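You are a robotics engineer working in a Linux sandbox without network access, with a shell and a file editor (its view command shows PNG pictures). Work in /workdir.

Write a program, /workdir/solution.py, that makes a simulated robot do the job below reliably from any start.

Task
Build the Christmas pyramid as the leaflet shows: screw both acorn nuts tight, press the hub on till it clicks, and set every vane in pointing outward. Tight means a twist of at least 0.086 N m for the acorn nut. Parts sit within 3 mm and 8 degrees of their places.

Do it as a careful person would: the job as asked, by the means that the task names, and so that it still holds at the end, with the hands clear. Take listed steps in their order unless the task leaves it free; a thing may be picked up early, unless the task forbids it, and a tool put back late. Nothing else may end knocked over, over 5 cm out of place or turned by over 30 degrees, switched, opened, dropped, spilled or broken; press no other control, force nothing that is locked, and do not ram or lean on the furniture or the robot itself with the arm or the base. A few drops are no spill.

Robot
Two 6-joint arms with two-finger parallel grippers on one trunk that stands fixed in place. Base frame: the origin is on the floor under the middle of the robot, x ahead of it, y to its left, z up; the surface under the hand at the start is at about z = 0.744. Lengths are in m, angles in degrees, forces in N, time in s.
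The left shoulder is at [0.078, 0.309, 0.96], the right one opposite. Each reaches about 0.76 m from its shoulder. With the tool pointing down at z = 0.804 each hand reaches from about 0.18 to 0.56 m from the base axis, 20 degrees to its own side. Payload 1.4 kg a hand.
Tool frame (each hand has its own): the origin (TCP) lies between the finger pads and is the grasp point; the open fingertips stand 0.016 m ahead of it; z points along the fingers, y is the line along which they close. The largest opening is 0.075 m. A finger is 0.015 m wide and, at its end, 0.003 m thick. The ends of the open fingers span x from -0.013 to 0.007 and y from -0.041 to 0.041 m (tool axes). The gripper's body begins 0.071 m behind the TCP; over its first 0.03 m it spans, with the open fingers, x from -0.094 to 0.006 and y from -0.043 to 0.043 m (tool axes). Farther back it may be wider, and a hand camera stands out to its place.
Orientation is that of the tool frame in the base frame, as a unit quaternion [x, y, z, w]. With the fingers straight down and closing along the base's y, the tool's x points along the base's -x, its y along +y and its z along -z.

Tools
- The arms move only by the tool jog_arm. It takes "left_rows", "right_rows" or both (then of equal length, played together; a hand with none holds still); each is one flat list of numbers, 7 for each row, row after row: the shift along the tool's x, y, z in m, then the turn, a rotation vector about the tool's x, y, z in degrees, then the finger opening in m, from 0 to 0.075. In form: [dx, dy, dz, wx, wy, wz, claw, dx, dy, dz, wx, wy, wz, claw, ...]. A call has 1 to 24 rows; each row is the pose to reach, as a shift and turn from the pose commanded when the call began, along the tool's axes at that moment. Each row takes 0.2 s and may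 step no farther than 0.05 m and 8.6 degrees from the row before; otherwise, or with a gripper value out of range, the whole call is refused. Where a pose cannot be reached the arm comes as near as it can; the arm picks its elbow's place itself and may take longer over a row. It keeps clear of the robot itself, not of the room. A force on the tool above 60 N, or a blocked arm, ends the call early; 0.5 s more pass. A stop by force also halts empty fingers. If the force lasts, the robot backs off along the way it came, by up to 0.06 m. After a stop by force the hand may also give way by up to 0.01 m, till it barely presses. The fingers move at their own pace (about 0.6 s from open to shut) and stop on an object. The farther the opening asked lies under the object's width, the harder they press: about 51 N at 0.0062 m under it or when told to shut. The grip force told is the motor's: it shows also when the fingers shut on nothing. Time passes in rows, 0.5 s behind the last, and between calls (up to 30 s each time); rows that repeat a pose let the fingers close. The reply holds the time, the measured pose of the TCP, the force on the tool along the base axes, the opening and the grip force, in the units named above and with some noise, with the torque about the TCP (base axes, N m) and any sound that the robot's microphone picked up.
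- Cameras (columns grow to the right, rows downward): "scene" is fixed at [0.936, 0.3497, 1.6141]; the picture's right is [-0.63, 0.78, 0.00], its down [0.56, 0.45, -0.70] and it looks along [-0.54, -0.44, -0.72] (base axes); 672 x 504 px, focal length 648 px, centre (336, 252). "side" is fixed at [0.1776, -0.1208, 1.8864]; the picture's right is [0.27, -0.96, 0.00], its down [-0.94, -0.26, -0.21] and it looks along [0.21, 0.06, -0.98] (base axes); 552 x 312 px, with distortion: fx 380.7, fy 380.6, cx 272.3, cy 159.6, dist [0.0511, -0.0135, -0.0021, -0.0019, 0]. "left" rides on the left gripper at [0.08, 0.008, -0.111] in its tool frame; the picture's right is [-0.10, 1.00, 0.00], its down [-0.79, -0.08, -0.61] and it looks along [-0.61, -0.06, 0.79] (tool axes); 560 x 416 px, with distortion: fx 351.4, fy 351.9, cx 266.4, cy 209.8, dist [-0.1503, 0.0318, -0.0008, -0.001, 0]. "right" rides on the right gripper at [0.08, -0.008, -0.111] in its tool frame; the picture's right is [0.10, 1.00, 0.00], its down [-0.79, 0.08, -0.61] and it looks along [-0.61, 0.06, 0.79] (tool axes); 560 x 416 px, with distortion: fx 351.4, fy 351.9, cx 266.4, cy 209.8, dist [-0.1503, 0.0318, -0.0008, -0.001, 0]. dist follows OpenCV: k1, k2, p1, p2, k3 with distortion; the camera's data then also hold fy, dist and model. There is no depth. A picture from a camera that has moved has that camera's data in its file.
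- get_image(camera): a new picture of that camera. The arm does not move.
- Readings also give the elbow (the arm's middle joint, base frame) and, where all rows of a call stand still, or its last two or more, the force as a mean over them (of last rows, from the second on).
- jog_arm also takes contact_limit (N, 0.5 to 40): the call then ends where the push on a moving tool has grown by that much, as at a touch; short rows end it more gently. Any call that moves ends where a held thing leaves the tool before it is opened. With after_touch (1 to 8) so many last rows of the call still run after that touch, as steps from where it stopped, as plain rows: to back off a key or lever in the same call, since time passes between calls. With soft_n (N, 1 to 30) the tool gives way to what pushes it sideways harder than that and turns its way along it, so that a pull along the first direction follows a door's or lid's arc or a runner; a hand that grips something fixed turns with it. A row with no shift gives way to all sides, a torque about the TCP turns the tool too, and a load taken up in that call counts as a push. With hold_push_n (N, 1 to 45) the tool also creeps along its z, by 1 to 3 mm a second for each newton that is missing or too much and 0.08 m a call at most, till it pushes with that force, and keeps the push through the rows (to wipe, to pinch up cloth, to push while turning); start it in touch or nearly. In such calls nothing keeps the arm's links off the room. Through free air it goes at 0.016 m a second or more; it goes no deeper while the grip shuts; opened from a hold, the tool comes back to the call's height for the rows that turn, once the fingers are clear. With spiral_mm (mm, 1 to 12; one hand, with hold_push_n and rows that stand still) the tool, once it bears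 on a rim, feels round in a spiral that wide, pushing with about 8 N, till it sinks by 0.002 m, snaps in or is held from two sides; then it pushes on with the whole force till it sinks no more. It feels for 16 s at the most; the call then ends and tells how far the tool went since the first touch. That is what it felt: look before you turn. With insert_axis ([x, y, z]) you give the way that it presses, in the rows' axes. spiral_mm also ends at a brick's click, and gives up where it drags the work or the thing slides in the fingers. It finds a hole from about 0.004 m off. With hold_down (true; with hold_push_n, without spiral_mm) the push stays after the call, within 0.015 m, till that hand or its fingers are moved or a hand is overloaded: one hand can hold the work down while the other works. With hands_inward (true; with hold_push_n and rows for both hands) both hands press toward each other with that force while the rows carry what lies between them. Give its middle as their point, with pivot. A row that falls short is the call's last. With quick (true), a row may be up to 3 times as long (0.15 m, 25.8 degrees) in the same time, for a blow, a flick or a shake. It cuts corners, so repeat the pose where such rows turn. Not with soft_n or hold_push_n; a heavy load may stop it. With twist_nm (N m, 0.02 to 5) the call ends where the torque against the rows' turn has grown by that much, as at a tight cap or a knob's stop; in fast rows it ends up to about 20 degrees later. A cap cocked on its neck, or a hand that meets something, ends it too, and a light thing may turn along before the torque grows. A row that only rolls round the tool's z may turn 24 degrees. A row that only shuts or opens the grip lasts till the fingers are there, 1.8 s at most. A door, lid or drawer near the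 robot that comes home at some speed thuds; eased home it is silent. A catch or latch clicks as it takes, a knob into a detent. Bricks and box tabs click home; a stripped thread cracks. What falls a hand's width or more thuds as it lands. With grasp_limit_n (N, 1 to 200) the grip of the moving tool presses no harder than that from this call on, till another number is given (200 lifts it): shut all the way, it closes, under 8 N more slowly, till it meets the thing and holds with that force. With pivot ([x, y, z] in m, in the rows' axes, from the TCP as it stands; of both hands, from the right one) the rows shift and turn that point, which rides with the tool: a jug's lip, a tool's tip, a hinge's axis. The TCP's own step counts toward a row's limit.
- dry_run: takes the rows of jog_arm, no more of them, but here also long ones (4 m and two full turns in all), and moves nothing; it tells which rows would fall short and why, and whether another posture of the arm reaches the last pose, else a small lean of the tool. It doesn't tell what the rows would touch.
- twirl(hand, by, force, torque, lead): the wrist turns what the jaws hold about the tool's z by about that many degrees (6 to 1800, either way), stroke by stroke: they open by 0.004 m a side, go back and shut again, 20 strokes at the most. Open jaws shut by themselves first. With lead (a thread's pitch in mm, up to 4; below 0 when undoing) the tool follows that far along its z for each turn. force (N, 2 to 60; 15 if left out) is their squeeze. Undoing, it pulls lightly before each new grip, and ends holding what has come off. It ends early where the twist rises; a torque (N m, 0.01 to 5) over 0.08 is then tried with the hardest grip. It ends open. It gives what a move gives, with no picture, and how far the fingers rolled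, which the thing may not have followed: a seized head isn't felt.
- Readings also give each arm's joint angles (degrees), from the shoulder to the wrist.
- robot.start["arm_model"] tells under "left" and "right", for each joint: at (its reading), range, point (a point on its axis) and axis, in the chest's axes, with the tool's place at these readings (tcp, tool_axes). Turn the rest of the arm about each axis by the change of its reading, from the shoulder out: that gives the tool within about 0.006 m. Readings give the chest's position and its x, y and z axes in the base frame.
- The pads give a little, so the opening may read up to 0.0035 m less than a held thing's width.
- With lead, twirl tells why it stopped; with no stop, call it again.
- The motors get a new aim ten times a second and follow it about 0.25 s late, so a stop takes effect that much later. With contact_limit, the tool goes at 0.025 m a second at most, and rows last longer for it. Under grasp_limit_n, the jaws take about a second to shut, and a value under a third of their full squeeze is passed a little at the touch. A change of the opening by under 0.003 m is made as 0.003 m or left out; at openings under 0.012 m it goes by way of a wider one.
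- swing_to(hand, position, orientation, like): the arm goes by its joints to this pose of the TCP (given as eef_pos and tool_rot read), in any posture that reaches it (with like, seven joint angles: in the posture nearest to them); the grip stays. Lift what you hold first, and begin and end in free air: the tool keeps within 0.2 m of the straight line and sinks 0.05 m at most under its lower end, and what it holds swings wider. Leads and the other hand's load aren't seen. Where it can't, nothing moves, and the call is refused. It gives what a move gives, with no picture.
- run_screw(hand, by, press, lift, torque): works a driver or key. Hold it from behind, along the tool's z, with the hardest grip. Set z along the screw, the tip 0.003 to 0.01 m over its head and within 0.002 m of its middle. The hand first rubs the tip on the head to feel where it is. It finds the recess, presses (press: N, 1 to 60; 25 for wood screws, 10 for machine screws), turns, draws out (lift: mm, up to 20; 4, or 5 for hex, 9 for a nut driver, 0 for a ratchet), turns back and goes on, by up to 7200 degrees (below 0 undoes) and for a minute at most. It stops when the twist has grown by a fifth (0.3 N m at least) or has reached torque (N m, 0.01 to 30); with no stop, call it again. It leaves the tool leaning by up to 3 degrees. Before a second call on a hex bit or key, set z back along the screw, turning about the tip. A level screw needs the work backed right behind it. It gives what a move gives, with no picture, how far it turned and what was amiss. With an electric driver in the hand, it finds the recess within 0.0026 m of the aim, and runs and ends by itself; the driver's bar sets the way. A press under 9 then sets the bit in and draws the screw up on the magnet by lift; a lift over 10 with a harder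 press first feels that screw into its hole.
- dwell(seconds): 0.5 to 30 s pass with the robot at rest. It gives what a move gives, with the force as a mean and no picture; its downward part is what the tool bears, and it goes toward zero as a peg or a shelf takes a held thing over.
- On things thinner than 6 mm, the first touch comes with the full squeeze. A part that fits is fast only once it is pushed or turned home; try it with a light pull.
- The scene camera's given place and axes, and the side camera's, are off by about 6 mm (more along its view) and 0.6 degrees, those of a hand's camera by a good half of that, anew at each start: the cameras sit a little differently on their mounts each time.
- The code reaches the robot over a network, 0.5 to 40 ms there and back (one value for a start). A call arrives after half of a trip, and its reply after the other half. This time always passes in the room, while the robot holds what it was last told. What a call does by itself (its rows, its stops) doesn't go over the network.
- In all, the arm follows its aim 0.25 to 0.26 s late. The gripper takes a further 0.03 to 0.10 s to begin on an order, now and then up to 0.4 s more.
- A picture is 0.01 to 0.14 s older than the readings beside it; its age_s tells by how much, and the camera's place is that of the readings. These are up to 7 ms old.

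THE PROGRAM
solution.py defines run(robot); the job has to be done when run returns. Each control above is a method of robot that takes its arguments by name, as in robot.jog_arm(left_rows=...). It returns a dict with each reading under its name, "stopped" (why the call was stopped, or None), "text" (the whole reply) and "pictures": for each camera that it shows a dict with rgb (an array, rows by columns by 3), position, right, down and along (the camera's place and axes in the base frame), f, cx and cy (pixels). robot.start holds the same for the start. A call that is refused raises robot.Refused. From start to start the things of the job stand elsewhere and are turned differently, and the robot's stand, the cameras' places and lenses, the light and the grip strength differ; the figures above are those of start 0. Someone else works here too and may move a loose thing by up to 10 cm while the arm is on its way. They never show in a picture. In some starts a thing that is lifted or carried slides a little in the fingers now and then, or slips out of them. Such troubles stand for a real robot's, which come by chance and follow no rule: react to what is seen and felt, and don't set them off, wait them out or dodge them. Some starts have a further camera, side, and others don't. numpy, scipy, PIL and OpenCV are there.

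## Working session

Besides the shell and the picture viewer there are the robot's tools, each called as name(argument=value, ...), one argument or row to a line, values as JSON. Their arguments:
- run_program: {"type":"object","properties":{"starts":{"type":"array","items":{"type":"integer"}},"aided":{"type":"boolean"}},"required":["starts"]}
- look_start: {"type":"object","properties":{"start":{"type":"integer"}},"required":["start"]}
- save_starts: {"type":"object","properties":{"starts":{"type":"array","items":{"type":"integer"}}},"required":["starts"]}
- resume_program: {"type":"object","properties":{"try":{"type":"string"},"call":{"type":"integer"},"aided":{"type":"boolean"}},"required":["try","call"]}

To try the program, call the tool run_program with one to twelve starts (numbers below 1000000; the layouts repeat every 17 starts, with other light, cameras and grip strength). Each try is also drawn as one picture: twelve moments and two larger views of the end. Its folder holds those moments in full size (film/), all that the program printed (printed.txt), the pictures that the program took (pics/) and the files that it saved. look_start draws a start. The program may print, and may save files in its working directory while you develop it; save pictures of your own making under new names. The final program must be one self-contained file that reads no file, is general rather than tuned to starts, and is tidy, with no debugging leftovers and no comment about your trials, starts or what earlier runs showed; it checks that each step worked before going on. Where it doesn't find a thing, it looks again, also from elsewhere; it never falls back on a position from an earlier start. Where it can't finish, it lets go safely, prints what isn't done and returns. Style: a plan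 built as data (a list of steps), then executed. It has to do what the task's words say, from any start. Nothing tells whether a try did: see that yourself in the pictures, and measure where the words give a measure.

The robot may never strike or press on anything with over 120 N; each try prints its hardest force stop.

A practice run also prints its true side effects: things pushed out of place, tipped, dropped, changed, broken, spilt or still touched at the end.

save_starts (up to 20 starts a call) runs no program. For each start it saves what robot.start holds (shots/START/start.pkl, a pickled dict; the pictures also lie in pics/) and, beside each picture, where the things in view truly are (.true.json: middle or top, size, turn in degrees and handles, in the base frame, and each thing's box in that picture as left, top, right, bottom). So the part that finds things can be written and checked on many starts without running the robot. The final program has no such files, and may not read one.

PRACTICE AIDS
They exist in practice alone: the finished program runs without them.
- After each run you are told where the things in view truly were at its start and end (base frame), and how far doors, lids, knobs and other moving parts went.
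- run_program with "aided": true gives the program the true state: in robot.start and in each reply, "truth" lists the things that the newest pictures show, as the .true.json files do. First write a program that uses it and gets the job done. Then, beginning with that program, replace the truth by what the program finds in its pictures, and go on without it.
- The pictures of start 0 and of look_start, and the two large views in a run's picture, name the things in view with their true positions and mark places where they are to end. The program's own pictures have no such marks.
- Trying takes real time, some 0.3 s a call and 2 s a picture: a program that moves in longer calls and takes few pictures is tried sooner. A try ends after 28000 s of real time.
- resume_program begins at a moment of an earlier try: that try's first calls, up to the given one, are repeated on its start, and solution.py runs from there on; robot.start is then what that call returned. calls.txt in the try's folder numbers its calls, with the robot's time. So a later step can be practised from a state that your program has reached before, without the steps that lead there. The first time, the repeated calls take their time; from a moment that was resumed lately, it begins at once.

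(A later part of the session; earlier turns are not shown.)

run_program(
  starts=[34,35,36,37,39,40,42,43,44,46,47,48],
)

```text
start 34: the program ran to its end; ended at 2194 s after 1042 calls; force stops 0; side effects: none; picture: runs/031_start34/film.png
truly, at the start (base frame, m): carousel with spindle middle [0.526, 0.007, 0.835], turned -171.0 degrees; turned angel middle [0.485, 0.249, 0.769], turned -110.0 degrees; turned spruce middle [0.336, 0.182, 0.781], turned 5.0 degrees; turned pillar middle [0.557, 0.122, 0.829], turned -96.0 degrees; turned pillar middle [0.563, 0.182, 0.829], turned -96.0 degrees; cross beam middle [0.28, -0.152, 0.769], turned -96.0 degrees; pyramid vane middle [0.472, -0.351, 0.782], turned -6.0 degrees; pyramid vane middle [0.464, -0.431, 0.782], turned -6.0 degrees; pyramid vane middle [0.456, -0.511, 0.782], turned -6.0 degrees; pyramid vane middle [0.322, -0.337, 0.782], turned -6.0 degrees; pyramid vane middle [0.314, -0.416, 0.782], turned -6.0 degrees; pyramid vane middle [0.307, -0.496, 0.782], turned -6.0 degrees; wax tea light middle [0.341, 0.044, 0.764], turned 177.0 degrees; wax tea light middle [0.269, 0.069, 0.76], turned -146.0 degrees; wax tea light middle [0.332, 0.135, 0.764], turned -96.0 degrees; wax tea light middle [0.336, 0.26, 0.759], turned -126.0 degrees
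truly, at the end (base frame, m): carousel with spindle middle [0.438, -0.167, 0.856], turned -104.0 degrees; turned angel middle [0.407, -0.16, 0.805], turned -48.0 degrees; turned spruce middle [0.468, -0.175, 0.805], turned 94.0 degrees; turned pillar middle [0.431, -0.241, 0.833], turned -98.0 degrees; turned pillar middle [0.445, -0.093, 0.833], turned -99.0 degrees; cross beam middle [0.438, -0.168, 0.891], turned 84.0 degrees; pyramid vane middle [0.381, -0.135, 0.942], turned 150.0 degrees; pyramid vane middle [0.464, -0.431, 0.782], turned -6.0 degrees; pyramid vane middle [0.456, -0.511, 0.782], turned -6.0 degrees; pyramid vane middle [0.381, -0.2, 0.942], turned -150.0 degrees; pyramid vane middle [0.495, -0.135, 0.942], turned 30.0 degrees; pyramid vane middle [0.438, -0.102, 0.942], turned 90.0 degrees; wax tea light middle [0.498, -0.225, 0.776], turned 137.0 degrees; wax tea light middle [0.508, -0.122, 0.776], turned -28.0 degrees; wax tea light middle [0.367, -0.211, 0.776], turned -107.0 degrees; wax tea light middle [0.378, -0.109, 0.776], turned -152.0 degrees

start 35: the program ran to its end; ended at 884 s after 416 calls; force stops 0; side effects: none; picture: runs/031_start35/film.png
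truly, at the start (base frame, m): carousel with spindle middle [0.505, 0.116, 0.828], turned -57.0 degrees; turned angel middle [0.36, 0.215, 0.773], turned 146.0 degrees; turned spruce middle [0.53, 0.366, 0.747], turned 14.0 degrees; turned pillar middle [0.52, 0.217, 0.822], turned -87.0 degrees; turned pillar middle [0.517, 0.277, 0.822], turned -87.0 degrees; cross beam middle [0.286, -0.095, 0.762], turned -87.0 degrees; pyramid vane middle [0.506, -0.265, 0.775], turned 3.0 degrees; pyramid vane middle [0.509, -0.344, 0.775], turned 3.0 degrees; pyramid vane middle [0.513, -0.424, 0.775], turned 3.0 degrees; pyramid vane middle [0.356, -0.272, 0.775], turned 3.0 degrees; pyramid vane middle [0.36, -0.352, 0.775], turned 3.0 degrees; pyramid vane middle [0.364, -0.432, 0.775], turned 3.0 degrees; wax tea light middle [0.303, 0.056, 0.757], turned -87.0 degrees; wax tea light middle [0.251, 0.303, 0.757], turned 43.0 degrees; wax tea light middle [0.284, 0.226, 0.757], turned 105.0 degrees; wax tea light middle [0.396, 0.319, 0.753], turned 1.0 degrees
truly, at the end (base frame, m): carousel with spindle middle [0.445, -0.087, 0.849], turned -36.0 degrees; turned angel middle [0.427, -0.112, 0.797], turned 92.0 degrees; turned spruce middle [0.464, -0.062, 0.797], turned 101.0 degrees; turned pillar middle [0.449, -0.161, 0.826], turned -88.0 degrees; turned pillar middle [0.441, -0.013, 0.826], turned -87.0 degrees; cross beam middle [0.445, -0.088, 0.884], turned 93.0 degrees; pyramid vane middle [0.506, -0.265, 0.775], turned 3.0 degrees; pyramid vane middle [0.51, -0.344, 0.775], turned 3.0 degrees; pyramid vane middle [0.513, -0.424, 0.775], turned 3.0 degrees; pyramid vane middle [0.356, -0.272, 0.775], turned 3.0 degrees; pyramid vane middle [0.36, -0.352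, 0.775], turned 3.0 degrees; pyramid vane middle [0.364, -0.432, 0.775], turned 3.0 degrees; wax tea light middle [0.513, -0.134, 0.769], turned -128.0 degrees; wax tea light middle [0.382, -0.141, 0.769], turned -125.0 degrees; wax tea light middle [0.508, -0.032, 0.769], turned -159.0 degrees; wax tea light middle [0.377, -0.039, 0.769], turned -43.0 degrees

start 36: the program ran to its end; ended at 893 s after 390 calls; force stops 0; side effects: none; picture: runs/031_start36/film.png
truly, at the start (base frame, m): carousel with spindle middle [0.525, 0.25, 0.83], turned -59.0 degrees; turned angel middle [0.443, 0.386, 0.776], turned -14.0 degrees; turned spruce middle [0.463, 0.504, 0.749], turned 179.0 degrees; turned pillar middle [0.544, 0.35, 0.825], turned -89.0 degrees; turned pillar middle [0.543, 0.41, 0.825], turned -89.0 degrees; cross beam middle [0.3, 0.046, 0.765], turned -89.0 degrees; pyramid vane middle [0.514, -0.131, 0.777], turned 1.0 degrees; pyramid vane middle [0.515, -0.21, 0.777], turned 1.0 degrees; pyramid vane middle [0.516, -0.29, 0.777], turned 1.0 degrees; pyramid vane middle [0.364, -0.133, 0.777], turned 1.0 degrees; pyramid vane middle [0.365, -0.213, 0.777], turned 1.0 degrees; pyramid vane middle [0.366, -0.293, 0.777], turned 1.0 degrees; wax tea light middle [0.278, 0.265, 0.76], turned 63.0 degrees; wax tea light middle [0.267, 0.404, 0.757], turned -71.0 degrees; wax tea light middle [0.35, 0.356, 0.76], turned 177.0 degrees; wax tea light middle [0.329, 0.432, 0.76], turned 6.0 degrees
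truly, at the end (base frame, m): carousel with spindle middle [0.46, 0.048, 0.851], turned -34.0 degrees; turned angel middle [0.443, 0.022, 0.8], turned -80.0 degrees; turned spruce middle [0.478, 0.073, 0.8], turned 28.0 degrees; turned pillar middle [0.461, -0.027, 0.829], turned -179.0 degrees; turned pillar middle [0.459, 0.121, 0.829], turned -93.0 degrees; cross beam middle [0.46, 0.047, 0.887], turned -89.0 degrees; pyramid vane middle [0.514, -0.13, 0.777], turned 1.0 degrees; pyramid vane middle [0.515, -0.21, 0.777], turned 1.0 degrees; pyramid vane middle [0.516, -0.29, 0.777], turned 1.0 degrees; pyramid vane middle [0.364, -0.133, 0.777], turned 1.0 degrees; pyramid vane middle [0.365, -0.213, 0.777], turned 1.0 degrees; pyramid vane middle [0.366, -0.293, 0.777], turned 1.0 degrees; wax tea light middle [0.526, -0.003, 0.772], turned 148.0 degrees; wax tea light middle [0.525, 0.099, 0.772], turned 15.0 degrees; wax tea light middle [0.396, -0.004, 0.772], turned 108.0 degrees; wax tea light middle [0.395, 0.098, 0.772], turned 10.0 degrees

start 37: the program ran to its end; ended at 1712 s after 798 calls; force stops 0; side effects: none; picture: runs/031_start37/film.png
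truly, at the start (base frame, m): carousel with spindle middle [0.507, 0.141, 0.823], turned -65.0 degrees; turned angel middle [0.439, 0.302, 0.769], turned -82.0 degrees; turned spruce middle [0.47, 0.392, 0.742], turned 173.0 degrees; turned pillar middle [0.535, 0.239, 0.818], turned -95.0 degrees; turned pillar middle [0.539, 0.299, 0.818], turned -95.0 degrees; cross beam middle [0.262, -0.04, 0.758], turned -95.0 degrees; pyramid vane middle [0.457, -0.236, 0.77], turned -5.0 degrees; pyramid vane middle [0.451, -0.316, 0.77], turned -5.0 degrees; pyramid vane middle [0.445, -0.395, 0.77], turned -5.0 degrees; pyramid vane middle [0.308, -0.224, 0.77], turned -5.0 degrees; pyramid vane middle [0.302, -0.304, 0.77], turned -5.0 degrees; pyramid vane middle [0.295, -0.383, 0.77], turned -5.0 degrees; wax tea light middle [0.298, 0.108, 0.753], turned -95.0 degrees; wax tea light middle [0.304, 0.178, 0.753], turned -95.0 degrees; wax tea light middle [0.309, 0.248, 0.753], turned -95.0 degrees; wax tea light middle [0.307, 0.306, 0.753], turned 179.0 degrees
truly, at the end (base frame, m): carousel with spindle middle [0.455, -0.02, 0.844], turned -110.0 degrees; turned angel middle [0.492, -0.235, 0.755], turned 115.0 degrees; turned spruce middle [0.425, -0.009, 0.794], turned -31.0 degrees; turned pillar middle [0.529, -0.015, 0.834], turned -126.0 degrees; turned pillar middle [0.384, -0.026, 0.834], turned 9.0 degrees; cross beam middle [0.457, -0.021, 0.893], turned 10.0 degrees; pyramid vane middle [0.46, -0.268, 0.77], turned -4.0 degrees; pyramid vane middle [0.454, -0.348, 0.77], turned -4.0 degrees; pyramid vane middle [0.448, -0.428, 0.77], turned -4.0 degrees; pyramid vane middle [0.311, -0.259, 0.77], turned -6.0 degrees; pyramid vane middle [0.305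, -0.337, 0.77], turned -4.0 degrees; pyramid vane middle [0.299, -0.417, 0.77], turned -4.0 degrees; wax tea light middle [0.493, -0.093, 0.765], turned -100.0 degrees; wax tea light middle [0.534, 0.002, 0.765], turned -134.0 degrees; wax tea light middle [0.373, -0.041, 0.765], turned 153.0 degrees; wax tea light middle [0.414, 0.054, 0.767], turned -135.0 degrees

start 39: the program ran to its end; ended at 885 s after 389 calls; force stops 0; side effects: none; picture: runs/031_start39/film.png
truly, at the start (base frame, m): carousel with spindle middle [0.452, 0.184, 0.825], turned -60.0 degrees; turned angel middle [0.424, 0.4, 0.759], turned 21.0 degrees; turned spruce middle [0.412, 0.326, 0.771], turned 71.0 degrees; turned pillar middle [0.472, 0.284, 0.82], turned -90.0 degrees; turned pillar middle [0.471, 0.344, 0.82], turned -90.0 degrees; cross beam middle [0.224, -0.016, 0.76], turned -90.0 degrees; pyramid vane middle [0.435, -0.196, 0.772], turned 0.0 degrees; pyramid vane middle [0.435, -0.276, 0.772], turned 0.0 degrees; pyramid vane middle [0.435, -0.356, 0.772], turned 0.0 degrees; pyramid vane middle [0.285, -0.196, 0.772], turned 0.0 degrees; pyramid vane middle [0.285, -0.276, 0.772], turned 0.0 degrees; pyramid vane middle [0.285, -0.356, 0.772], turned 0.0 degrees; wax tea light middle [0.247, 0.134, 0.755], turned -90.0 degrees; wax tea light middle [0.192, 0.215, 0.75], turned 162.0 degrees; wax tea light middle [0.247, 0.274, 0.755], turned -90.0 degrees; wax tea light middle [0.264, 0.347, 0.755], turned -18.0 degrees
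truly, at the end (base frame, m): carousel with spindle middle [0.385, -0.017, 0.846], turned -98.0 degrees; turned angel middle [0.354, -0.013, 0.795], turned 12.0 degrees; turned spruce middle [0.416, -0.021, 0.795], turned 18.0 degrees; turned pillar middle [0.472, 0.284, 0.82], turned -90.0 degrees; turned pillar middle [0.471, 0.344, 0.82], turned -90.0 degrees; cross beam middle [0.224, -0.016, 0.76], turned -90.0 degrees; pyramid vane middle [0.435, -0.196, 0.772], turned 0.0 degrees; pyramid vane middle [0.435, -0.276, 0.772], turned 0.0 degrees; pyramid vane middle [0.435, -0.356, 0.772], turned 0.0 degrees; pyramid vane middle [0.285, -0.196, 0.772], turned 0.0 degrees; pyramid vane middle [0.285, -0.276, 0.772], turned 0.0 degrees; pyramid vane middle [0.285, -0.356, 0.772], turned 0.0 degrees; wax tea light middle [0.451, -0.068, 0.767], turned 159.0 degrees; wax tea light middle [0.189, 0.211, 0.75], turned 148.0 degrees; wax tea light middle [0.247, 0.274, 0.755], turned -90.0 degrees; wax tea light middle [0.264, 0.347, 0.755], turned -18.0 degrees

start 40: the program ran to its end; ended at 1060 s after 509 calls; force stops 0; side effects: none; picture: runs/031_start40/film.png
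truly, at the start (base frame, m): carousel with spindle middle [0.622, 0.17, 0.835], turned -66.0 degrees; turned angel middle [0.605, 0.421, 0.755], turned 160.0 degrees; turned spruce middle [0.5, 0.375, 0.781], turned 133.0 degrees; turned pillar middle [0.653, 0.267, 0.83], turned -96.0 degrees; turned pillar middle [0.66, 0.326, 0.83], turned -96.0 degrees; cross beam middle [0.372, -0.004, 0.77], turned -96.0 degrees; pyramid vane middle [0.561, -0.206, 0.782], turned -6.0 degrees; pyramid vane middle [0.552, -0.285, 0.782], turned -6.0 degrees; pyramid vane middle [0.543, -0.365, 0.782], turned -6.0 degrees; pyramid vane middle [0.412, -0.189, 0.782], turned -6.0 degrees; pyramid vane middle [0.403, -0.269, 0.782], turned -6.0 degrees; pyramid vane middle [0.394, -0.348, 0.782], turned -6.0 degrees; wax tea light middle [0.377, 0.13, 0.765], turned 150.0 degrees; wax tea light middle [0.42, 0.212, 0.765], turned -96.0 degrees; wax tea light middle [0.428, 0.282, 0.765], turned -96.0 degrees; wax tea light middle [0.54, 0.314, 0.765], turned -150.0 degrees
truly, at the end (base frame, m): carousel with spindle middle [0.535, -0.023, 0.856], turned -79.0 degrees; turned angel middle [0.565, -0.017, 0.805], turned 61.0 degrees; turned spruce middle [0.504, -0.029, 0.805], turned -170.0 degrees; turned pillar middle [0.527, -0.097, 0.834], turned -96.0 degrees; turned pillar middle [0.542, 0.051, 0.834], turned -96.0 degrees; cross beam middle [0.534, -0.024, 0.892], turned -96.0 degrees; pyramid vane middle [0.561, -0.206, 0.782], turned -6.0 degrees; pyramid vane middle [0.552, -0.286, 0.782], turned -6.0 degrees; pyramid vane middle [0.543, -0.365, 0.782], turned -6.0 degrees; pyramid vane middle [0.412, -0.189, 0.782], turned -6.0 degrees; pyramid vane middle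 [0.403, -0.269, 0.782], turned -6.0 degrees; pyramid vane middle [0.394, -0.348, 0.782], turned -6.0 degrees; wax tea light middle [0.594, -0.081, 0.777], turned 131.0 degrees; wax tea light middle [0.605, 0.021, 0.777], turned -61.0 degrees; wax tea light middle [0.464, -0.067, 0.777], turned 161.0 degrees; wax tea light middle [0.475, 0.035, 0.777], turned 171.0 degrees

start 42: the program ran to its end; ended at 1047 s after 505 calls; force stops 0; side effects: py nut1 is still touched; picture: runs/031_start42/film.png
truly, at the start (base frame, m): carousel with spindle middle [0.63, 0.099, 0.828], turned -67.0 degrees; turned angel middle [0.582, 0.206, 0.774], turned -97.0 degrees; turned spruce middle [0.464, 0.28, 0.774], turned 98.0 degrees; turned pillar middle [0.661, 0.196, 0.823], turned -97.0 degrees; turned pillar middle [0.668, 0.256, 0.823], turned -97.0 degrees; cross beam middle [0.379, -0.073, 0.763], turned -97.0 degrees; pyramid vane middle [0.567, -0.276, 0.776], turned -7.0 degrees; pyramid vane middle [0.558, -0.355, 0.776], turned -7.0 degrees; pyramid vane middle [0.548, -0.435, 0.776], turned -7.0 degrees; pyramid vane middle [0.418, -0.258, 0.776], turned -7.0 degrees; pyramid vane middle [0.409, -0.338, 0.776], turned -7.0 degrees; pyramid vane middle [0.399, -0.417, 0.776], turned -7.0 degrees; wax tea light middle [0.39, 0.293, 0.754], turned 178.0 degrees; wax tea light middle [0.405, 0.15, 0.758], turned 173.0 degrees; wax tea light middle [0.436, 0.213, 0.758], turned -97.0 degrees; wax tea light middle [0.536, 0.311, 0.758], turned 148.0 degrees
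truly, at the end (base frame, m): carousel with spindle middle [0.539, -0.092, 0.849], turned 17.0 degrees; turned angel middle [0.53, -0.063, 0.798], turned 136.0 degrees; turned spruce middle [0.548, -0.122, 0.798], turned -116.0 degrees; turned pillar middle [0.531, -0.165, 0.827], turned -97.0 degrees; turned pillar middle [0.547, -0.018, 0.827], turned -97.0 degrees; cross beam middle [0.538, -0.091, 0.885], turned -96.0 degrees; pyramid vane middle [0.567, -0.276, 0.776], turned -7.0 degrees; pyramid vane middle [0.558, -0.355, 0.776], turned -7.0 degrees; pyramid vane middle [0.548, -0.435, 0.776], turned -7.0 degrees; pyramid vane middle [0.418, -0.258, 0.776], turned -7.0 degrees; pyramid vane middle [0.409, -0.338, 0.776], turned -7.0 degrees; pyramid vane middle [0.399, -0.417, 0.776], turned -7.0 degrees; wax tea light middle [0.479, -0.034, 0.77], turned -103.0 degrees; wax tea light middle [0.598, -0.15, 0.77], turned 169.0 degrees; wax tea light middle [0.609, -0.049, 0.77], turned 167.0 degrees; wax tea light middle [0.467, -0.135, 0.77], turned 72.0 degrees

start 43: the program ran to its end; ended at 1978 s after 975 calls; force stops 0; side effects: none; picture: runs/031_start43/film.png
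truly, at the start (base frame, m): carousel with spindle middle [0.633, 0.006, 0.838], turned -64.0 degrees; turned angel middle [0.5, 0.262, 0.757], turned -176.0 degrees; turned spruce middle [0.569, 0.206, 0.784], turned 94.0 degrees; turned pillar middle [0.66, 0.104, 0.833], turned -94.0 degrees; turned pillar middle [0.664, 0.164, 0.833], turned -94.0 degrees; cross beam middle [0.39, -0.178, 0.773], turned -94.0 degrees; pyramid vane middle [0.587, -0.372, 0.785], turned -4.0 degrees; pyramid vane middle [0.581, -0.452, 0.785], turned -4.0 degrees; pyramid vane middle [0.575, -0.532, 0.785], turned -4.0 degrees; pyramid vane middle [0.437, -0.361, 0.785], turned -4.0 degrees; pyramid vane middle [0.432, -0.441, 0.785], turned -4.0 degrees; pyramid vane middle [0.426, -0.521, 0.785], turned -4.0 degrees; wax tea light middle [0.425, -0.03, 0.768], turned -94.0 degrees; wax tea light middle [0.43, 0.04, 0.768], turned -94.0 degrees; wax tea light middle [0.435, 0.11, 0.768], turned -94.0 degrees; wax tea light middle [0.433, 0.204, 0.768], turned 79.0 degrees
truly, at the end (base frame, m): carousel with spindle middle [0.541, -0.189, 0.859], turned -55.0 degrees; turned angel middle [0.566, -0.171, 0.808], turned 55.0 degrees; turned spruce middle [0.515, -0.207, 0.808], turned 168.0 degrees; turned pillar middle [0.537, -0.263, 0.837], turned -92.0 degrees; turned pillar middle [0.664, 0.164, 0.833], turned -94.0 degrees; cross beam middle [0.39, -0.178, 0.773], turned -94.0 degrees; pyramid vane middle [0.587, -0.372, 0.785], turned -4.0 degrees; pyramid vane middle [0.581, -0.452, 0.785], turned -4.0 degrees; pyramid vane middle [0.576, -0.532, 0.785], turned -4.0 degrees; pyramid vane middle [0.438, -0.361, 0.785], turned -4.0 degrees; pyramid vane middle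 [0.432, -0.441, 0.785], turned -4.0 degrees; pyramid vane middle [0.426, -0.521, 0.785], turned -4.0 degrees; wax tea light middle [0.604, -0.243, 0.78], turned -86.0 degrees; wax tea light middle [0.609, -0.141, 0.78], turned -114.0 degrees; wax tea light middle [0.478, -0.135, 0.78], turned -63.0 degrees; wax tea light middle [0.474, -0.237, 0.78], turned 86.0 degrees

start 44: the program ran to its end; ended at 1057 s after 509 calls; force stops 0; side effects: py nut0 is still touched; picture: runs/031_start44/film.png
truly, at the start (base frame, m): carousel with spindle middle [0.552, 0.218, 0.827], turned -60.0 degrees; turned angel middle [0.361, 0.332, 0.773], turned 67.0 degrees; turned spruce middle [0.513, 0.321, 0.773], turned -73.0 degrees; turned pillar middle [0.573, 0.318, 0.822], turned -90.0 degrees; turned pillar middle [0.573, 0.378, 0.822], turned -90.0 degrees; cross beam middle [0.321, 0.02, 0.762], turned -90.0 degrees; pyramid vane middle [0.53, -0.162, 0.775], turned 0.0 degrees; pyramid vane middle [0.529, -0.242, 0.775], turned 0.0 degrees; pyramid vane middle [0.529, -0.322, 0.775], turned 0.0 degrees; pyramid vane middle [0.38, -0.16, 0.775], turned 0.0 degrees; pyramid vane middle [0.379, -0.24, 0.775], turned 0.0 degrees; pyramid vane middle [0.379, -0.32, 0.775], turned 0.0 degrees; wax tea light middle [0.317, 0.155, 0.757], turned 86.0 degrees; wax tea light middle [0.306, 0.281, 0.757], turned -28.0 degrees; wax tea light middle [0.402, 0.411, 0.757], turned 94.0 degrees; wax tea light middle [0.348, 0.38, 0.757], turned -90.0 degrees
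truly, at the end (base frame, m): carousel with spindle middle [0.477, 0.018, 0.848], turned -94.0 degrees; turned angel middle [0.508, 0.016, 0.797], turned -7.0 degrees; turned spruce middle [0.445, 0.02, 0.797], turned -116.0 degrees; turned pillar middle [0.478, -0.055, 0.826], turned -90.0 degrees; turned pillar middle [0.475, 0.092, 0.826], turned -90.0 degrees; cross beam middle [0.476, 0.018, 0.884], turned -89.0 degrees; pyramid vane middle [0.53, -0.162, 0.775], turned 0.0 degrees; pyramid vane middle [0.529, -0.242, 0.775], turned 0.0 degrees; pyramid vane middle [0.529, -0.322, 0.775], turned 0.0 degrees; pyramid vane middle [0.38, -0.16, 0.775], turned 0.0 degrees; pyramid vane middle [0.379, -0.24, 0.775], turned 0.0 degrees; pyramid vane middle [0.379, -0.32, 0.775], turned 0.0 degrees; wax tea light middle [0.542, -0.032, 0.769], turned 65.0 degrees; wax tea light middle [0.541, 0.07, 0.769], turned 55.0 degrees; wax tea light middle [0.411, 0.068, 0.769], turned 92.0 degrees; wax tea light middle [0.412, -0.034, 0.769], turned -128.0 degrees

start 46: the program ran to its end; ended at 1579 s after 739 calls; force stops 0; side effects: none; picture: runs/031_start46/film.png
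truly, at the start (base frame, m): carousel with spindle middle [0.437, 0.206, 0.833], turned -58.0 degrees; turned angel middle [0.463, 0.464, 0.752], turned 169.0 degrees; turned spruce middle [0.344, 0.397, 0.778], turned -125.0 degrees; turned pillar middle [0.454, 0.306, 0.827], turned -88.0 degrees; turned pillar middle [0.452, 0.366, 0.827], turned -88.0 degrees; cross beam middle [0.215, -0.002, 0.767], turned -88.0 degrees; pyramid vane middle [0.432, -0.175, 0.78], turned 2.0 degrees; pyramid vane middle [0.435, -0.255, 0.78], turned 2.0 degrees; pyramid vane middle [0.437, -0.335, 0.78], turned 2.0 degrees; pyramid vane middle [0.282, -0.18, 0.78], turned 2.0 degrees; pyramid vane middle [0.285, -0.26, 0.78], turned 2.0 degrees; pyramid vane middle [0.288, -0.34, 0.78], turned 2.0 degrees; wax tea light middle [0.283, 0.255, 0.762], turned -177.0 degrees; wax tea light middle [0.232, 0.219, 0.762], turned -88.0 degrees; wax tea light middle [0.229, 0.288, 0.762], turned -88.0 degrees; wax tea light middle [0.246, 0.388, 0.762], turned 94.0 degrees
truly, at the end (base frame, m): carousel with spindle middle [0.377, 0.008, 0.854], turned -89.0 degrees; turned angel middle [0.346, 0.005, 0.802], turned 38.0 degrees; turned spruce middle [0.408, 0.006, 0.803], turned -119.0 degrees; turned pillar middle [0.392, -0.064, 0.843], turned -161.0 degrees; turned pillar middle [0.368, 0.081, 0.837], turned -85.0 degrees; cross beam middle [0.376, 0.01, 0.898], turned -81.0 degrees; pyramid vane middle [0.433, -0.175, 0.78], turned 2.0 degrees; pyramid vane middle [0.435, -0.254, 0.78], turned 2.0 degrees; pyramid vane middle [0.438, -0.334, 0.78], turned 2.0 degrees; pyramid vane middle [0.283, -0.18, 0.78], turned 2.0 degrees; pyramid vane middle [0.285, -0.26, 0.78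], turned 2.0 degrees; pyramid vane middle [0.288, -0.34, 0.78], turned 2.0 degrees; wax tea light middle [0.314, -0.05, 0.774], turned -173.0 degrees; wax tea light middle [0.446, -0.043, 0.774], turned 4.0 degrees; wax tea light middle [0.44, 0.059, 0.774], turned -22.0 degrees; wax tea light middle [0.309, 0.052, 0.774], turned 111.0 degrees

start 47: the program ran to its end; ended at 431 s after 167 calls; force stops 0; side effects: none; picture: runs/031_start47/film.png
truly, at the start (base frame, m): carousel with spindle middle [0.539, 0.122, 0.832], turned 91.0 degrees; turned angel middle [0.377, 0.259, 0.778], turned 55.0 degrees; turned spruce middle [0.43, 0.252, 0.778], turned 178.0 degrees; turned pillar middle [0.56, 0.195, 0.827], turned -93.0 degrees; turned pillar middle [0.563, 0.255, 0.827], turned -93.0 degrees; cross beam middle [0.295, -0.091, 0.767], turned -93.0 degrees; pyramid vane middle [0.496, -0.282, 0.78], turned -3.0 degrees; pyramid vane middle [0.491, -0.362, 0.78], turned -3.0 degrees; pyramid vane middle [0.487, -0.442, 0.78], turned -3.0 degrees; pyramid vane middle [0.346, -0.274, 0.78], turned -3.0 degrees; pyramid vane middle [0.342, -0.354, 0.78], turned -3.0 degrees; pyramid vane middle [0.337, -0.434, 0.78], turned -3.0 degrees; wax tea light middle [0.327, 0.057, 0.762], turned -93.0 degrees; wax tea light middle [0.315, 0.254, 0.762], turned -76.0 degrees; wax tea light middle [0.531, 0.317, 0.75], turned 89.0 degrees; wax tea light middle [0.356, 0.322, 0.756], turned 46.0 degrees
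truly, at the end (base frame, m): carousel with spindle middle [0.454, -0.1, 0.853], turned -168.0 degrees; turned angel middle [0.448, -0.07, 0.802], turned 51.0 degrees; turned spruce middle [0.46, -0.13, 0.802], turned 69.0 degrees; turned pillar middle [0.56, 0.195, 0.827], turned -93.0 degrees; turned pillar middle [0.563, 0.255, 0.827], turned -93.0 degrees; cross beam middle [0.295, -0.091, 0.767], turned -93.0 degrees; pyramid vane middle [0.496, -0.282, 0.78], turned -3.0 degrees; pyramid vane middle [0.491, -0.362, 0.78], turned -3.0 degrees; pyramid vane middle [0.487, -0.442, 0.78], turned -3.0 degrees; pyramid vane middle [0.346, -0.274, 0.78], turned -3.0 degrees; pyramid vane middle [0.342, -0.354, 0.78], turned -3.0 degrees; pyramid vane middle [0.337, -0.434, 0.78], turned -3.0 degrees; wax tea light middle [0.327, 0.057, 0.762], turned -93.0 degrees; wax tea light middle [0.341, 0.203, 0.762], turned -75.0 degrees; wax tea light middle [0.531, 0.317, 0.75], turned 89.0 degrees; wax tea light middle [0.356, 0.323, 0.756], turned 46.0 degrees

start 48: the program ran to its end; ended at 55 s after 22 calls; force stops 0; side effects: none; picture: runs/031_start48/film.png
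truly, at the start (base frame, m): carousel with spindle middle [0.457, 0.132, 0.831], turned -65.0 degrees; turned angel middle [0.43, 0.233, 0.777], turned 52.0 degrees; turned spruce middle [0.378, 0.388, 0.75], turned -19.0 degrees; turned pillar middle [0.485, 0.23, 0.825], turned -95.0 degrees; turned pillar middle [0.49, 0.29, 0.825], turned -95.0 degrees; cross beam middle [0.212, -0.048, 0.765], turned -95.0 degrees; pyramid vane middle [0.407, -0.245, 0.778], turned -5.0 degrees; pyramid vane middle [0.4, -0.325, 0.778], turned -5.0 degrees; pyramid vane middle [0.393, -0.404, 0.778], turned -5.0 degrees; pyramid vane middle [0.257, -0.232, 0.778], turned -5.0 degrees; pyramid vane middle [0.251, -0.312, 0.778], turned -5.0 degrees; pyramid vane middle [0.244, -0.392, 0.778], turned -5.0 degrees; wax tea light middle [0.215, 0.086, 0.76], turned -45.0 degrees; wax tea light middle [0.284, 0.192, 0.76], turned -65.0 degrees; wax tea light middle [0.289, 0.289, 0.76], turned 89.0 degrees; wax tea light middle [0.289, 0.358, 0.756], turned 59.0 degrees
truly, at the end (base frame, m): carousel with spindle middle [0.457, 0.132, 0.831], turned -65.0 degrees; turned angel middle [0.43, 0.233, 0.777], turned 52.0 degrees; turned spruce middle [0.378, 0.388, 0.75], turned -19.0 degrees; turned pillar middle [0.485, 0.23, 0.825], turned -95.0 degrees; turned pillar middle [0.49, 0.29, 0.825], turned -95.0 degrees; cross beam middle [0.212, -0.048, 0.765], turned -95.0 degrees; pyramid vane middle [0.407, -0.245, 0.778], turned -5.0 degrees; pyramid vane middle [0.4, -0.325, 0.778], turned -5.0 degrees; pyramid vane middle [0.393, -0.404, 0.778], turned -5.0 degrees; pyramid vane middle [0.257, -0.232, 0.778], turned -5.0 degrees; pyramid vane middle [0.251, -0.312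, 0.778], turned -5.0 degrees; pyramid vane middle [0.244, -0.392, 0.778], turned -5.0 degrees; wax tea light middle [0.215, 0.086, 0.76], turned -45.0 degrees; wax tea light middle [0.284, 0.192, 0.76], turned -65.0 degrees; wax tea light middle [0.289, 0.289, 0.76], turned 89.0 degrees; wax tea light middle [0.289, 0.358, 0.756], turned 59.0 degrees
```

```bash
cd /workdir && cat > w/tr.sh <<'E'
#!/bin/bash
# troubles of a run
for d in runs/$1_start*; do echo "### $d"; awk '/^==/{s=$0} /^(set in|screw tight|press home|check|Stopped|Not done|Traceback|The pyr|END|[A-Za-z]*Error)/{ sub(/== /,"",s); split(s,a,"call "); split(a[2],b," "); print "  @" b[1], substr($0,1,110)}' $d/log.txt; done
E
chmod +x w/tr.sh; w/tr.sh 031
```

```text
### runs/031_start34
  @102 set in tea light: the tea light does not go in
  @476 set in nut: the nut cannot be set down as it is held
  @704 set in vane: the vane does not go in
  @704 set in vane: the vane does not go in
  @889 set in vane: the vane cannot be set down as it is held
  @913 set in vane: the vane cannot be set down as it is held
  @959 set in vane: the vane cannot be set down as it is held
  @980 set in vane: the vane cannot be set down as it is held
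  @1000 set in vane: the vane cannot be set down as it is held
  @1019 set in vane: the vane cannot be set down as it is held
  @1019 Not done: set in vane, set in vane
  @1019 END wall 3425 cpu 153
### runs/031_start35
  @143 set in tea light: the tea light is not seen in its seat
  @276 set in beam: the beam slipped out of the fingers
  @289 set in beam: the beam is not seen in its seat
  @369 screw tight nut: the nut is not between the fingers
  @379 screw tight nut: the nut is not between the fingers
  @386 screw tight nut: the nut is not between the fingers
  @393 screw tight nut: the nut is not between the fingers
  @400 screw tight nut: the nut is not between the fingers
  @407 screw tight nut: the nut is not between the fingers
  @407 Not done: screw tight nut, set in nut, screw tight nut, set in hub, press home hub, set in vane, set in vane, 
  @407 END wall 1050 cpu 69
### runs/031_start36
  @388 set in nut: the nut cannot be taken where it lies
  @388 set in nut: the nut cannot be taken where it lies
  @388 set in nut: the nut cannot be taken where it lies
  @388 set in nut: the nut cannot be taken where it lies
  @388 set in nut: the nut cannot be taken where it lies
  @388 set in nut: the nut cannot be taken where it lies
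  @388 Not done: set in nut, screw tight nut, set in hub, press home hub, set in vane, set in vane, set in vane, set 
  @388 END wall 1296 cpu 82
### runs/031_start37
  @85 set in angel: the angel cannot be set down as it is held
  @396 set in nut: the nut cannot be set down as it is held
  @424 set in nut: the nut is not seen in its seat
  @445 set in nut: the nut does not go in
  @575 set in nut: no nut is to be seen
  @690 set in nut: no nut is to be seen
  @735 set in nut: no nut is to be seen
  @735 Not done: set in nut, screw tight nut, set in hub, press home hub, set in vane, set in vane, set in vane, set 
  @735 END wall 2665 cpu 122
### runs/031_start39
  @133 set in tea light: the tea light does not go in
  @220 set in tea light: the tea light is not where it was
  @261 set in tea light: the tea light is not where it was
  @265 set in tea light: the tea light is not where it was
  @271 set in tea light: the tea light is not where it was
  @278 set in tea light: the tea light is not where it was
  @286 set in tea light: the tea light is not where it was
  @292 set in tea light: the tea light does not go in
  @292 Not done: set in tea light, set in tea light, set in tea light, set in pillar, set in pillar, set in beam, set
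  @292 END wall 1252 cpu 64
### runs/031_start40
  @507 set in nut: the nut cannot be taken where it lies
  @507 set in nut: the nut cannot be taken where it lies
  @507 set in nut: the nut cannot be taken where it lies
  @507 set in nut: the nut cannot be taken where it lies
  @507 set in nut: the nut cannot be taken where it lies
  @507 set in nut: the nut cannot be taken where it lies
  @507 Not done: set in nut, screw tight nut, set in hub, press home hub, set in vane, set in vane, set in vane, set 
  @507 END wall 1612 cpu 78
### runs/031_start42
  @126 set in tea light: the tea light cannot be set down as it is held
  @313 set in nut: the nut cannot be set down as it is held
  @331 set in nut: the nut cannot be set down as it is held
  @355 set in nut: the nut is not seen in its seat
  @403 set in nut: the nut does not go in
  @403 set in nut: the nut cannot be set down as it is held
  @403 set in nut: the nut cannot be set down as it is held
  @403 Stopped: the nut cannot be set down as it is held.
  @403 Not done: set in nut, screw tight nut, set in nut, screw tight nut, set in hub, press home hub, set in vane, s
  @403 END wall 1506 cpu 72
### runs/031_start43
  @69 set in spruce: the spruce cannot be set down as it is held
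  @123 set in angel: the angel is not seen in its seat
  @258 set in tea light: the tea light is not where it was
  @260 set in tea light: the tea light is not seen in its seat
  @294 set in tea light: the tea light does not go in
  @405 set in pillar: the pillar is not seen in its seat
  @487 set in pillar: the pillar does not go in
  @597 set in pillar: the pillar does not go in
  @679 set in pillar: the pillar does not go in
  @774 set in pillar: the pillar does not go in
  @875 set in pillar: the pillar does not go in
  @875 Not done: set in pillar, set in pillar, set in beam, set in nut, screw tight nut, set in nut, screw tight nut,
  @875 END wall 2926 cpu 106
### runs/031_start44
  @74 set in angel: the angel does not go in
  @374 set in nut: the nut cannot be set down as it is held
  @407 set in nut: the nut cannot be set down as it is held
  @426 set in nut: the nut does not go in
  @426 set in nut: the nut cannot be set down as it is held
  @426 set in nut: the nut cannot be set down as it is held
  @426 set in nut: the nut cannot be set down as it is held
  @426 Stopped: the nut cannot be set down as it is held.
  @426 Not done: set in nut, screw tight nut, set in nut, screw tight nut, set in hub, press home hub, set in vane, s
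  @426 END wall 1555 cpu 87
### runs/031_start46
  @368 set in nut: the nut is not seen in its seat
  @394 set in nut: the nut does not go in
  @522 set in nut: the nut does not go in
  @636 set in nut: the nut does not go in
  @726 set in nut: the nut cannot be taken where it lies
  @737 set in nut: the nut cannot be taken where it lies
  @737 Not done: set in nut, screw tight nut, set in hub, press home hub, set in vane, set in vane, set in vane, set 
  @737 END wall 3381 cpu 99
### runs/031_start47
  @83 set in angel: the angel is not seen in its seat
  @115 set in angel: the angel cannot be taken where it lies
  @166 set in angel: the angel cannot be taken where it lies
  @166 set in angel: the angel cannot be taken where it lies
  @166 set in angel: the angel cannot be taken where it lies
  @166 set in angel: the angel cannot be taken where it lies
  @166 Not done: set in angel, set in tea light, set in tea light, set in tea light, set in tea light, set in pillar,
  @166 END wall 488 cpu 88
### runs/031_start48
  @ Stopped: the left hand was stopped on its way.
  @ Not done: set in carousel, set in spruce, set in angel, set in tea light, set in tea light, set in tea light, 
  @ END wall 68 cpu 11
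```

```bash
cd /workdir && cat > w/lg.sh <<'E'
#!/bin/bash
# lg.sh RUN START from to  : log between step lines with call>=from, <to
awk -v a=$3 -v b=${4:-99999} '/^==/{split($0,x,"call "); split(x[2],y," "); n=y[1]+0} n>=a && n<b' runs/$1_start$2/log.txt | sed -E 's/\[ +/[/g; s/  +/ /g; s/\. /. /g; s/-0\. /0 /g; s/ \]/]/g' | cut -c1-${W:-150}
E
chmod +x w/lg.sh; w/lg.sh 031 34 102 103 | grep -v "^ look" | head -60; tail -5 runs/031_start48/log.txt | cut -c1-400
```

```text
== set in tea light attempt 0 call 102 t 219 wall 258 cpu 28
 choose take tea light R pose 1 grip 0 yaw 30 lean 0 cost 1.2
 pick tea light q 0.81 94 [-1.3 0.5 -1.3 -0.6 -0.6 -0.4]
 grip 110 [-2.3 -1.5 -0.9 -0.5 0.4 0.1] w 37.0 g 9.9 F [-0.8 -1.4 -0.6] T [-0.01 -0.04 0.01]
 sight tea light q 0.79 102 [0.4 0.3 -2.1 -0.2 -0.5 0.]
 poised 117 [0.2 -0.3 -0.3 -0.1 0.1 0.1]
 lowered 119 True [-0.1 -0.1 1. 0. 0.2 -0.1] w 37.0 g 8.8 F [0.1 -1.2 3.8] T [0.01 0.07 -0.03]
 sight tea light q 0.87 65 [-0.2 0.1 -0.1 -0.1 -0.4 0.]
 SITS NOT [1. 0.1 3.1 0.5 0 0.]
 sight tea light q 0.81 102 [0.5 -0.1 -0.4 0. 0.6 0]
 poised 127 [0.3 0 -0.1 0. -0.1 0]
 lowered 129 True [-0.5 0.4 2.3 0.2 0 0] w 37.0 g 9.8 F [-0.6 0.1 3.7] T [0.03 0.06 0.]
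 sight tea light q 0.87 65 [-0.2 0. 0.1 -0.1 -0.3 0.]
 SITS NOT [-1.5 0.6 3.4 0.6 0 0.]
 sight tea light q 0.80 103 [0.3 -0.1 -0.3 0.2 0.3 0]
 poised 134 [0.3 0.2 1.5 0 -0.2 0.]
 lowered 137 False [3. -0.5 4.2 0.1 -0.5 -0.2] w 37.0 g 9.0 F [0.8 -0.3 2.2] T [-0.01 0.03 0.01]
 sight tea light q 0.81 102 [0. 0. -0.1 0.1 0.1 0.]
 poised 142 [-0.1 0.2 0 0.1 -0.1 0.]
 lowered 145 False [2. 0.1 3.8 0.1 -0.4 -0.2] w 37.0 g 9.7 F [1.4 1. 2.5] T [0.03 0.07 0.02]
 sight tea light q 0.81 102 [-0.1 0. 0.1 0 -0.1 0.]
 poised 149 [-0.4 0.2 0 0 0.1 0.]
 lowered 152 False [3.5 0.6 4.1 0.2 -0.6 -0.3] w 37.0 g 9.4 F [2.7 1.2 1.8] T [-0.02 -0.02 -0.03]
 sight tea light q 0.82 102 [0.1 0 -0.2 0 0.6 0]
 poised 159 [0.7 0.3 0.2 0.1 -0.2 -0.1]
 lowered 161 True [0.3 0.5 2.2 0.1 0 -0.1] w 37.0 g 9.0 F [-0.9 -0.6 3.4] T [-0.04 0.1 0.]
 sight tea light q 0.86 66 [-0.3 0 0.3 0.3 -0.4 0.]
 SITS NOT [1.8 1.1 3.4 0.6 -0.4 0.]
 sight tea light q 0.80 102 [0.1 0.1 0.1 -0.4 0.6 0.]
 poised 171 [-0.5 0.5 -1. 0. 0. 0.1]
 lowered 174 False [3.2 0.5 4.1 0.2 -0.8 -0.1] w 37.0 g 9.8 F [2. 0.3 0.6] T [-0.07 -0.02 0.01]
 sight tea light q 0.79 101 [0. 0 -0.1 0.1 1. 0]
 poised 180 [0.4 -0.2 0.6 0 0. 0]
 lowered 183 False [3.7 0 4.4 0. -0.5 -0.2] w 37.0 g 9.0 F [1.6 0. 2.4] T [-0.02 0.06 0.]
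set in tea light: the tea light does not go in
 put_down [-118. 202. -3.] [-0.01 0. 1.]
 sight tea light q 0.68 101 [0. -0.1 -0.2 0.3 0.7 0]
 sight tea light q 0.68 101 [0.1 -0.2 -0.3 0.4 0.7 -0.1]
  look 20 l q 0.66 [ 0.3  0.4 -0.   0.   0.  -0.1] base [0. 0. 0.] 
  !! 22 jog_arm ["left hand out of reach, approached as far as the arm can: row 10 (row 10: the arm would meet the robot's body; short by 0.003 m and 2.0 degrees)"]
Stopped: the left hand was stopped on its way.
Not done: set in carousel, set in spruce, set in angel, set in tea light, set in tea light, set in tea light, set in tea light, set in pillar, set in pillar, set in beam, set in nut, screw tight nut, set in nut, screw tight nut, set in hub, press home hub, set in vane, set in vane, set in vane, set in vane, set in vane, set in vane
END wall 68 cpu 11
```

View /workdir/runs/031_start34/film.png

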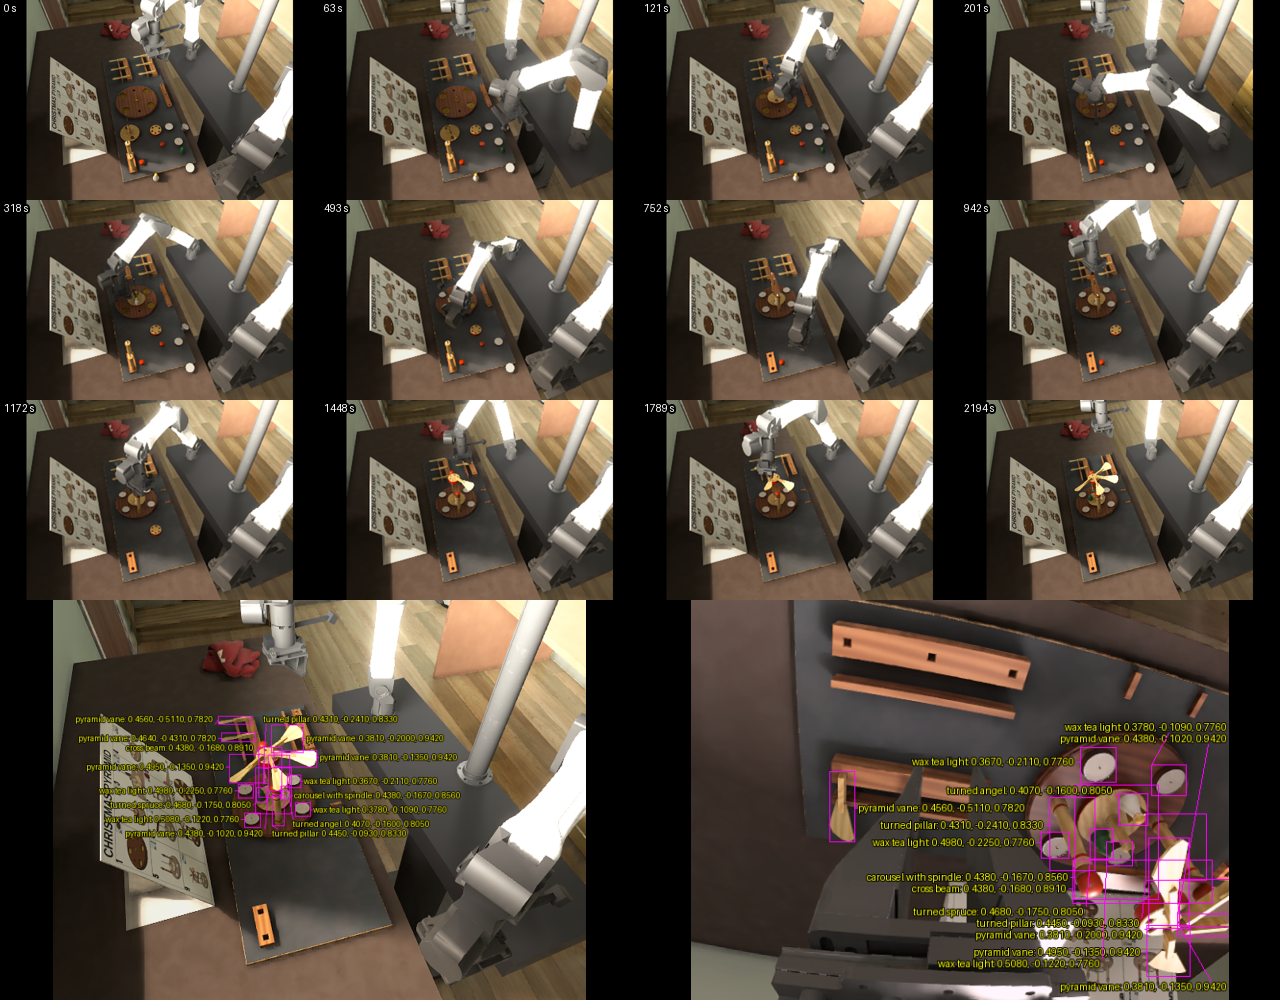

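```bash
cd /workdir && w/lg.sh 031 34 380 500 | grep -v "^ look\|jog_arm" | cut -c1-125 | head -120
```

```text
== set in nut attempt 0 call 476 t 1009 wall 1513 cpu 56
 choose take nut L pose 0 grip 0 yaw 150 lean 28 cost 1.4
 pick nut q 0.86 70 [-0.3 -0.4 -0.3 0.1 -0.1 0.]
 grip 483 [0.4 1.2 -0.7 0.1 0.2 0.2] w 21.8 g 17.0 F [-1.5 0.2 0.1] T [-0.02 -0.02 0.01]
 sight nut q 0.66 46 [-1.3 -0.2 1.2 0.1 -1.3 0]
 sight nut q 0.85 43 [-4.1 -0.7 4.8 1.2 -8. -1.6]
 follow pillar [0. -0.1 0 0.2 0.3 0.] [0. 73.9 6.]
set in nut: the nut cannot be set down as it is held
 put_down [47. 341. 1.] [0 0 1.]
 sight nut q 0.86 44 [-0.2 0.1 -0.3 0 -1.6 0]
== set in nut attempt 1 call 492 t 1045 wall 1549 cpu 57
 inspect nut [47. 341. 1.] tilt 0
 examine 0.83 nut [43. 340. 1.] tilt 0
 choose take nut L pose 0 grip 0 yaw 345 lean 28 cost 1.4
 pick nut q 0.88 71 [-0.4 -0.1 -0.2 0.1 -0.1 0.]
 grip 501 [0.2 0.8 0.7 0 -0.1 -0.2] w 21.8 g 19.7 F [0. 0.2 -0.3] T [0.01 -0.03 -0.01]
 sight nut q 0.75 48 [-0.8 -0.4 1.2 0.3 -2.5 -0.1]
 follow pillar [0 -0.1 0 -0.1 0.1 0] [0 73.8 5.9]
 poised 506 [0.2 0.4 5. -0.6 -1.3 -0.1]
 lowered 508 True [-0.7 -0.6 -0.3 0.2 0.1 0.1] w 21.8 g 19.5 F [-0.9 1.2 1.2] T [-0.01 -0.02 0.]
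 sight nut q 0.81 47 [-0.9 -0.1 0.6 0.3 -2. -0.1]
 follow pillar [0.1 0 -0.1 0.1 -0.2 0.] [0.1 73.8 5.9]
 sits [1.3 -0.8 0 -0.9 -1.5 0]
 set_in 510 j6 -31.6 w 21.8 g 19.2 F [-3. 2. -0.9] T [-0.01 -0.04 0.02]
 follow pillar [-0.4 0 0.2 -0.2 0.5 0] [-0.3 73.7 6.1]
 set_in nut q 0.83 74 [-0.1 0.7 0.9 -0.3 0.3 0]
 sits [-0.2 -1.3 -0.2 -2.2 0. 0.]
```

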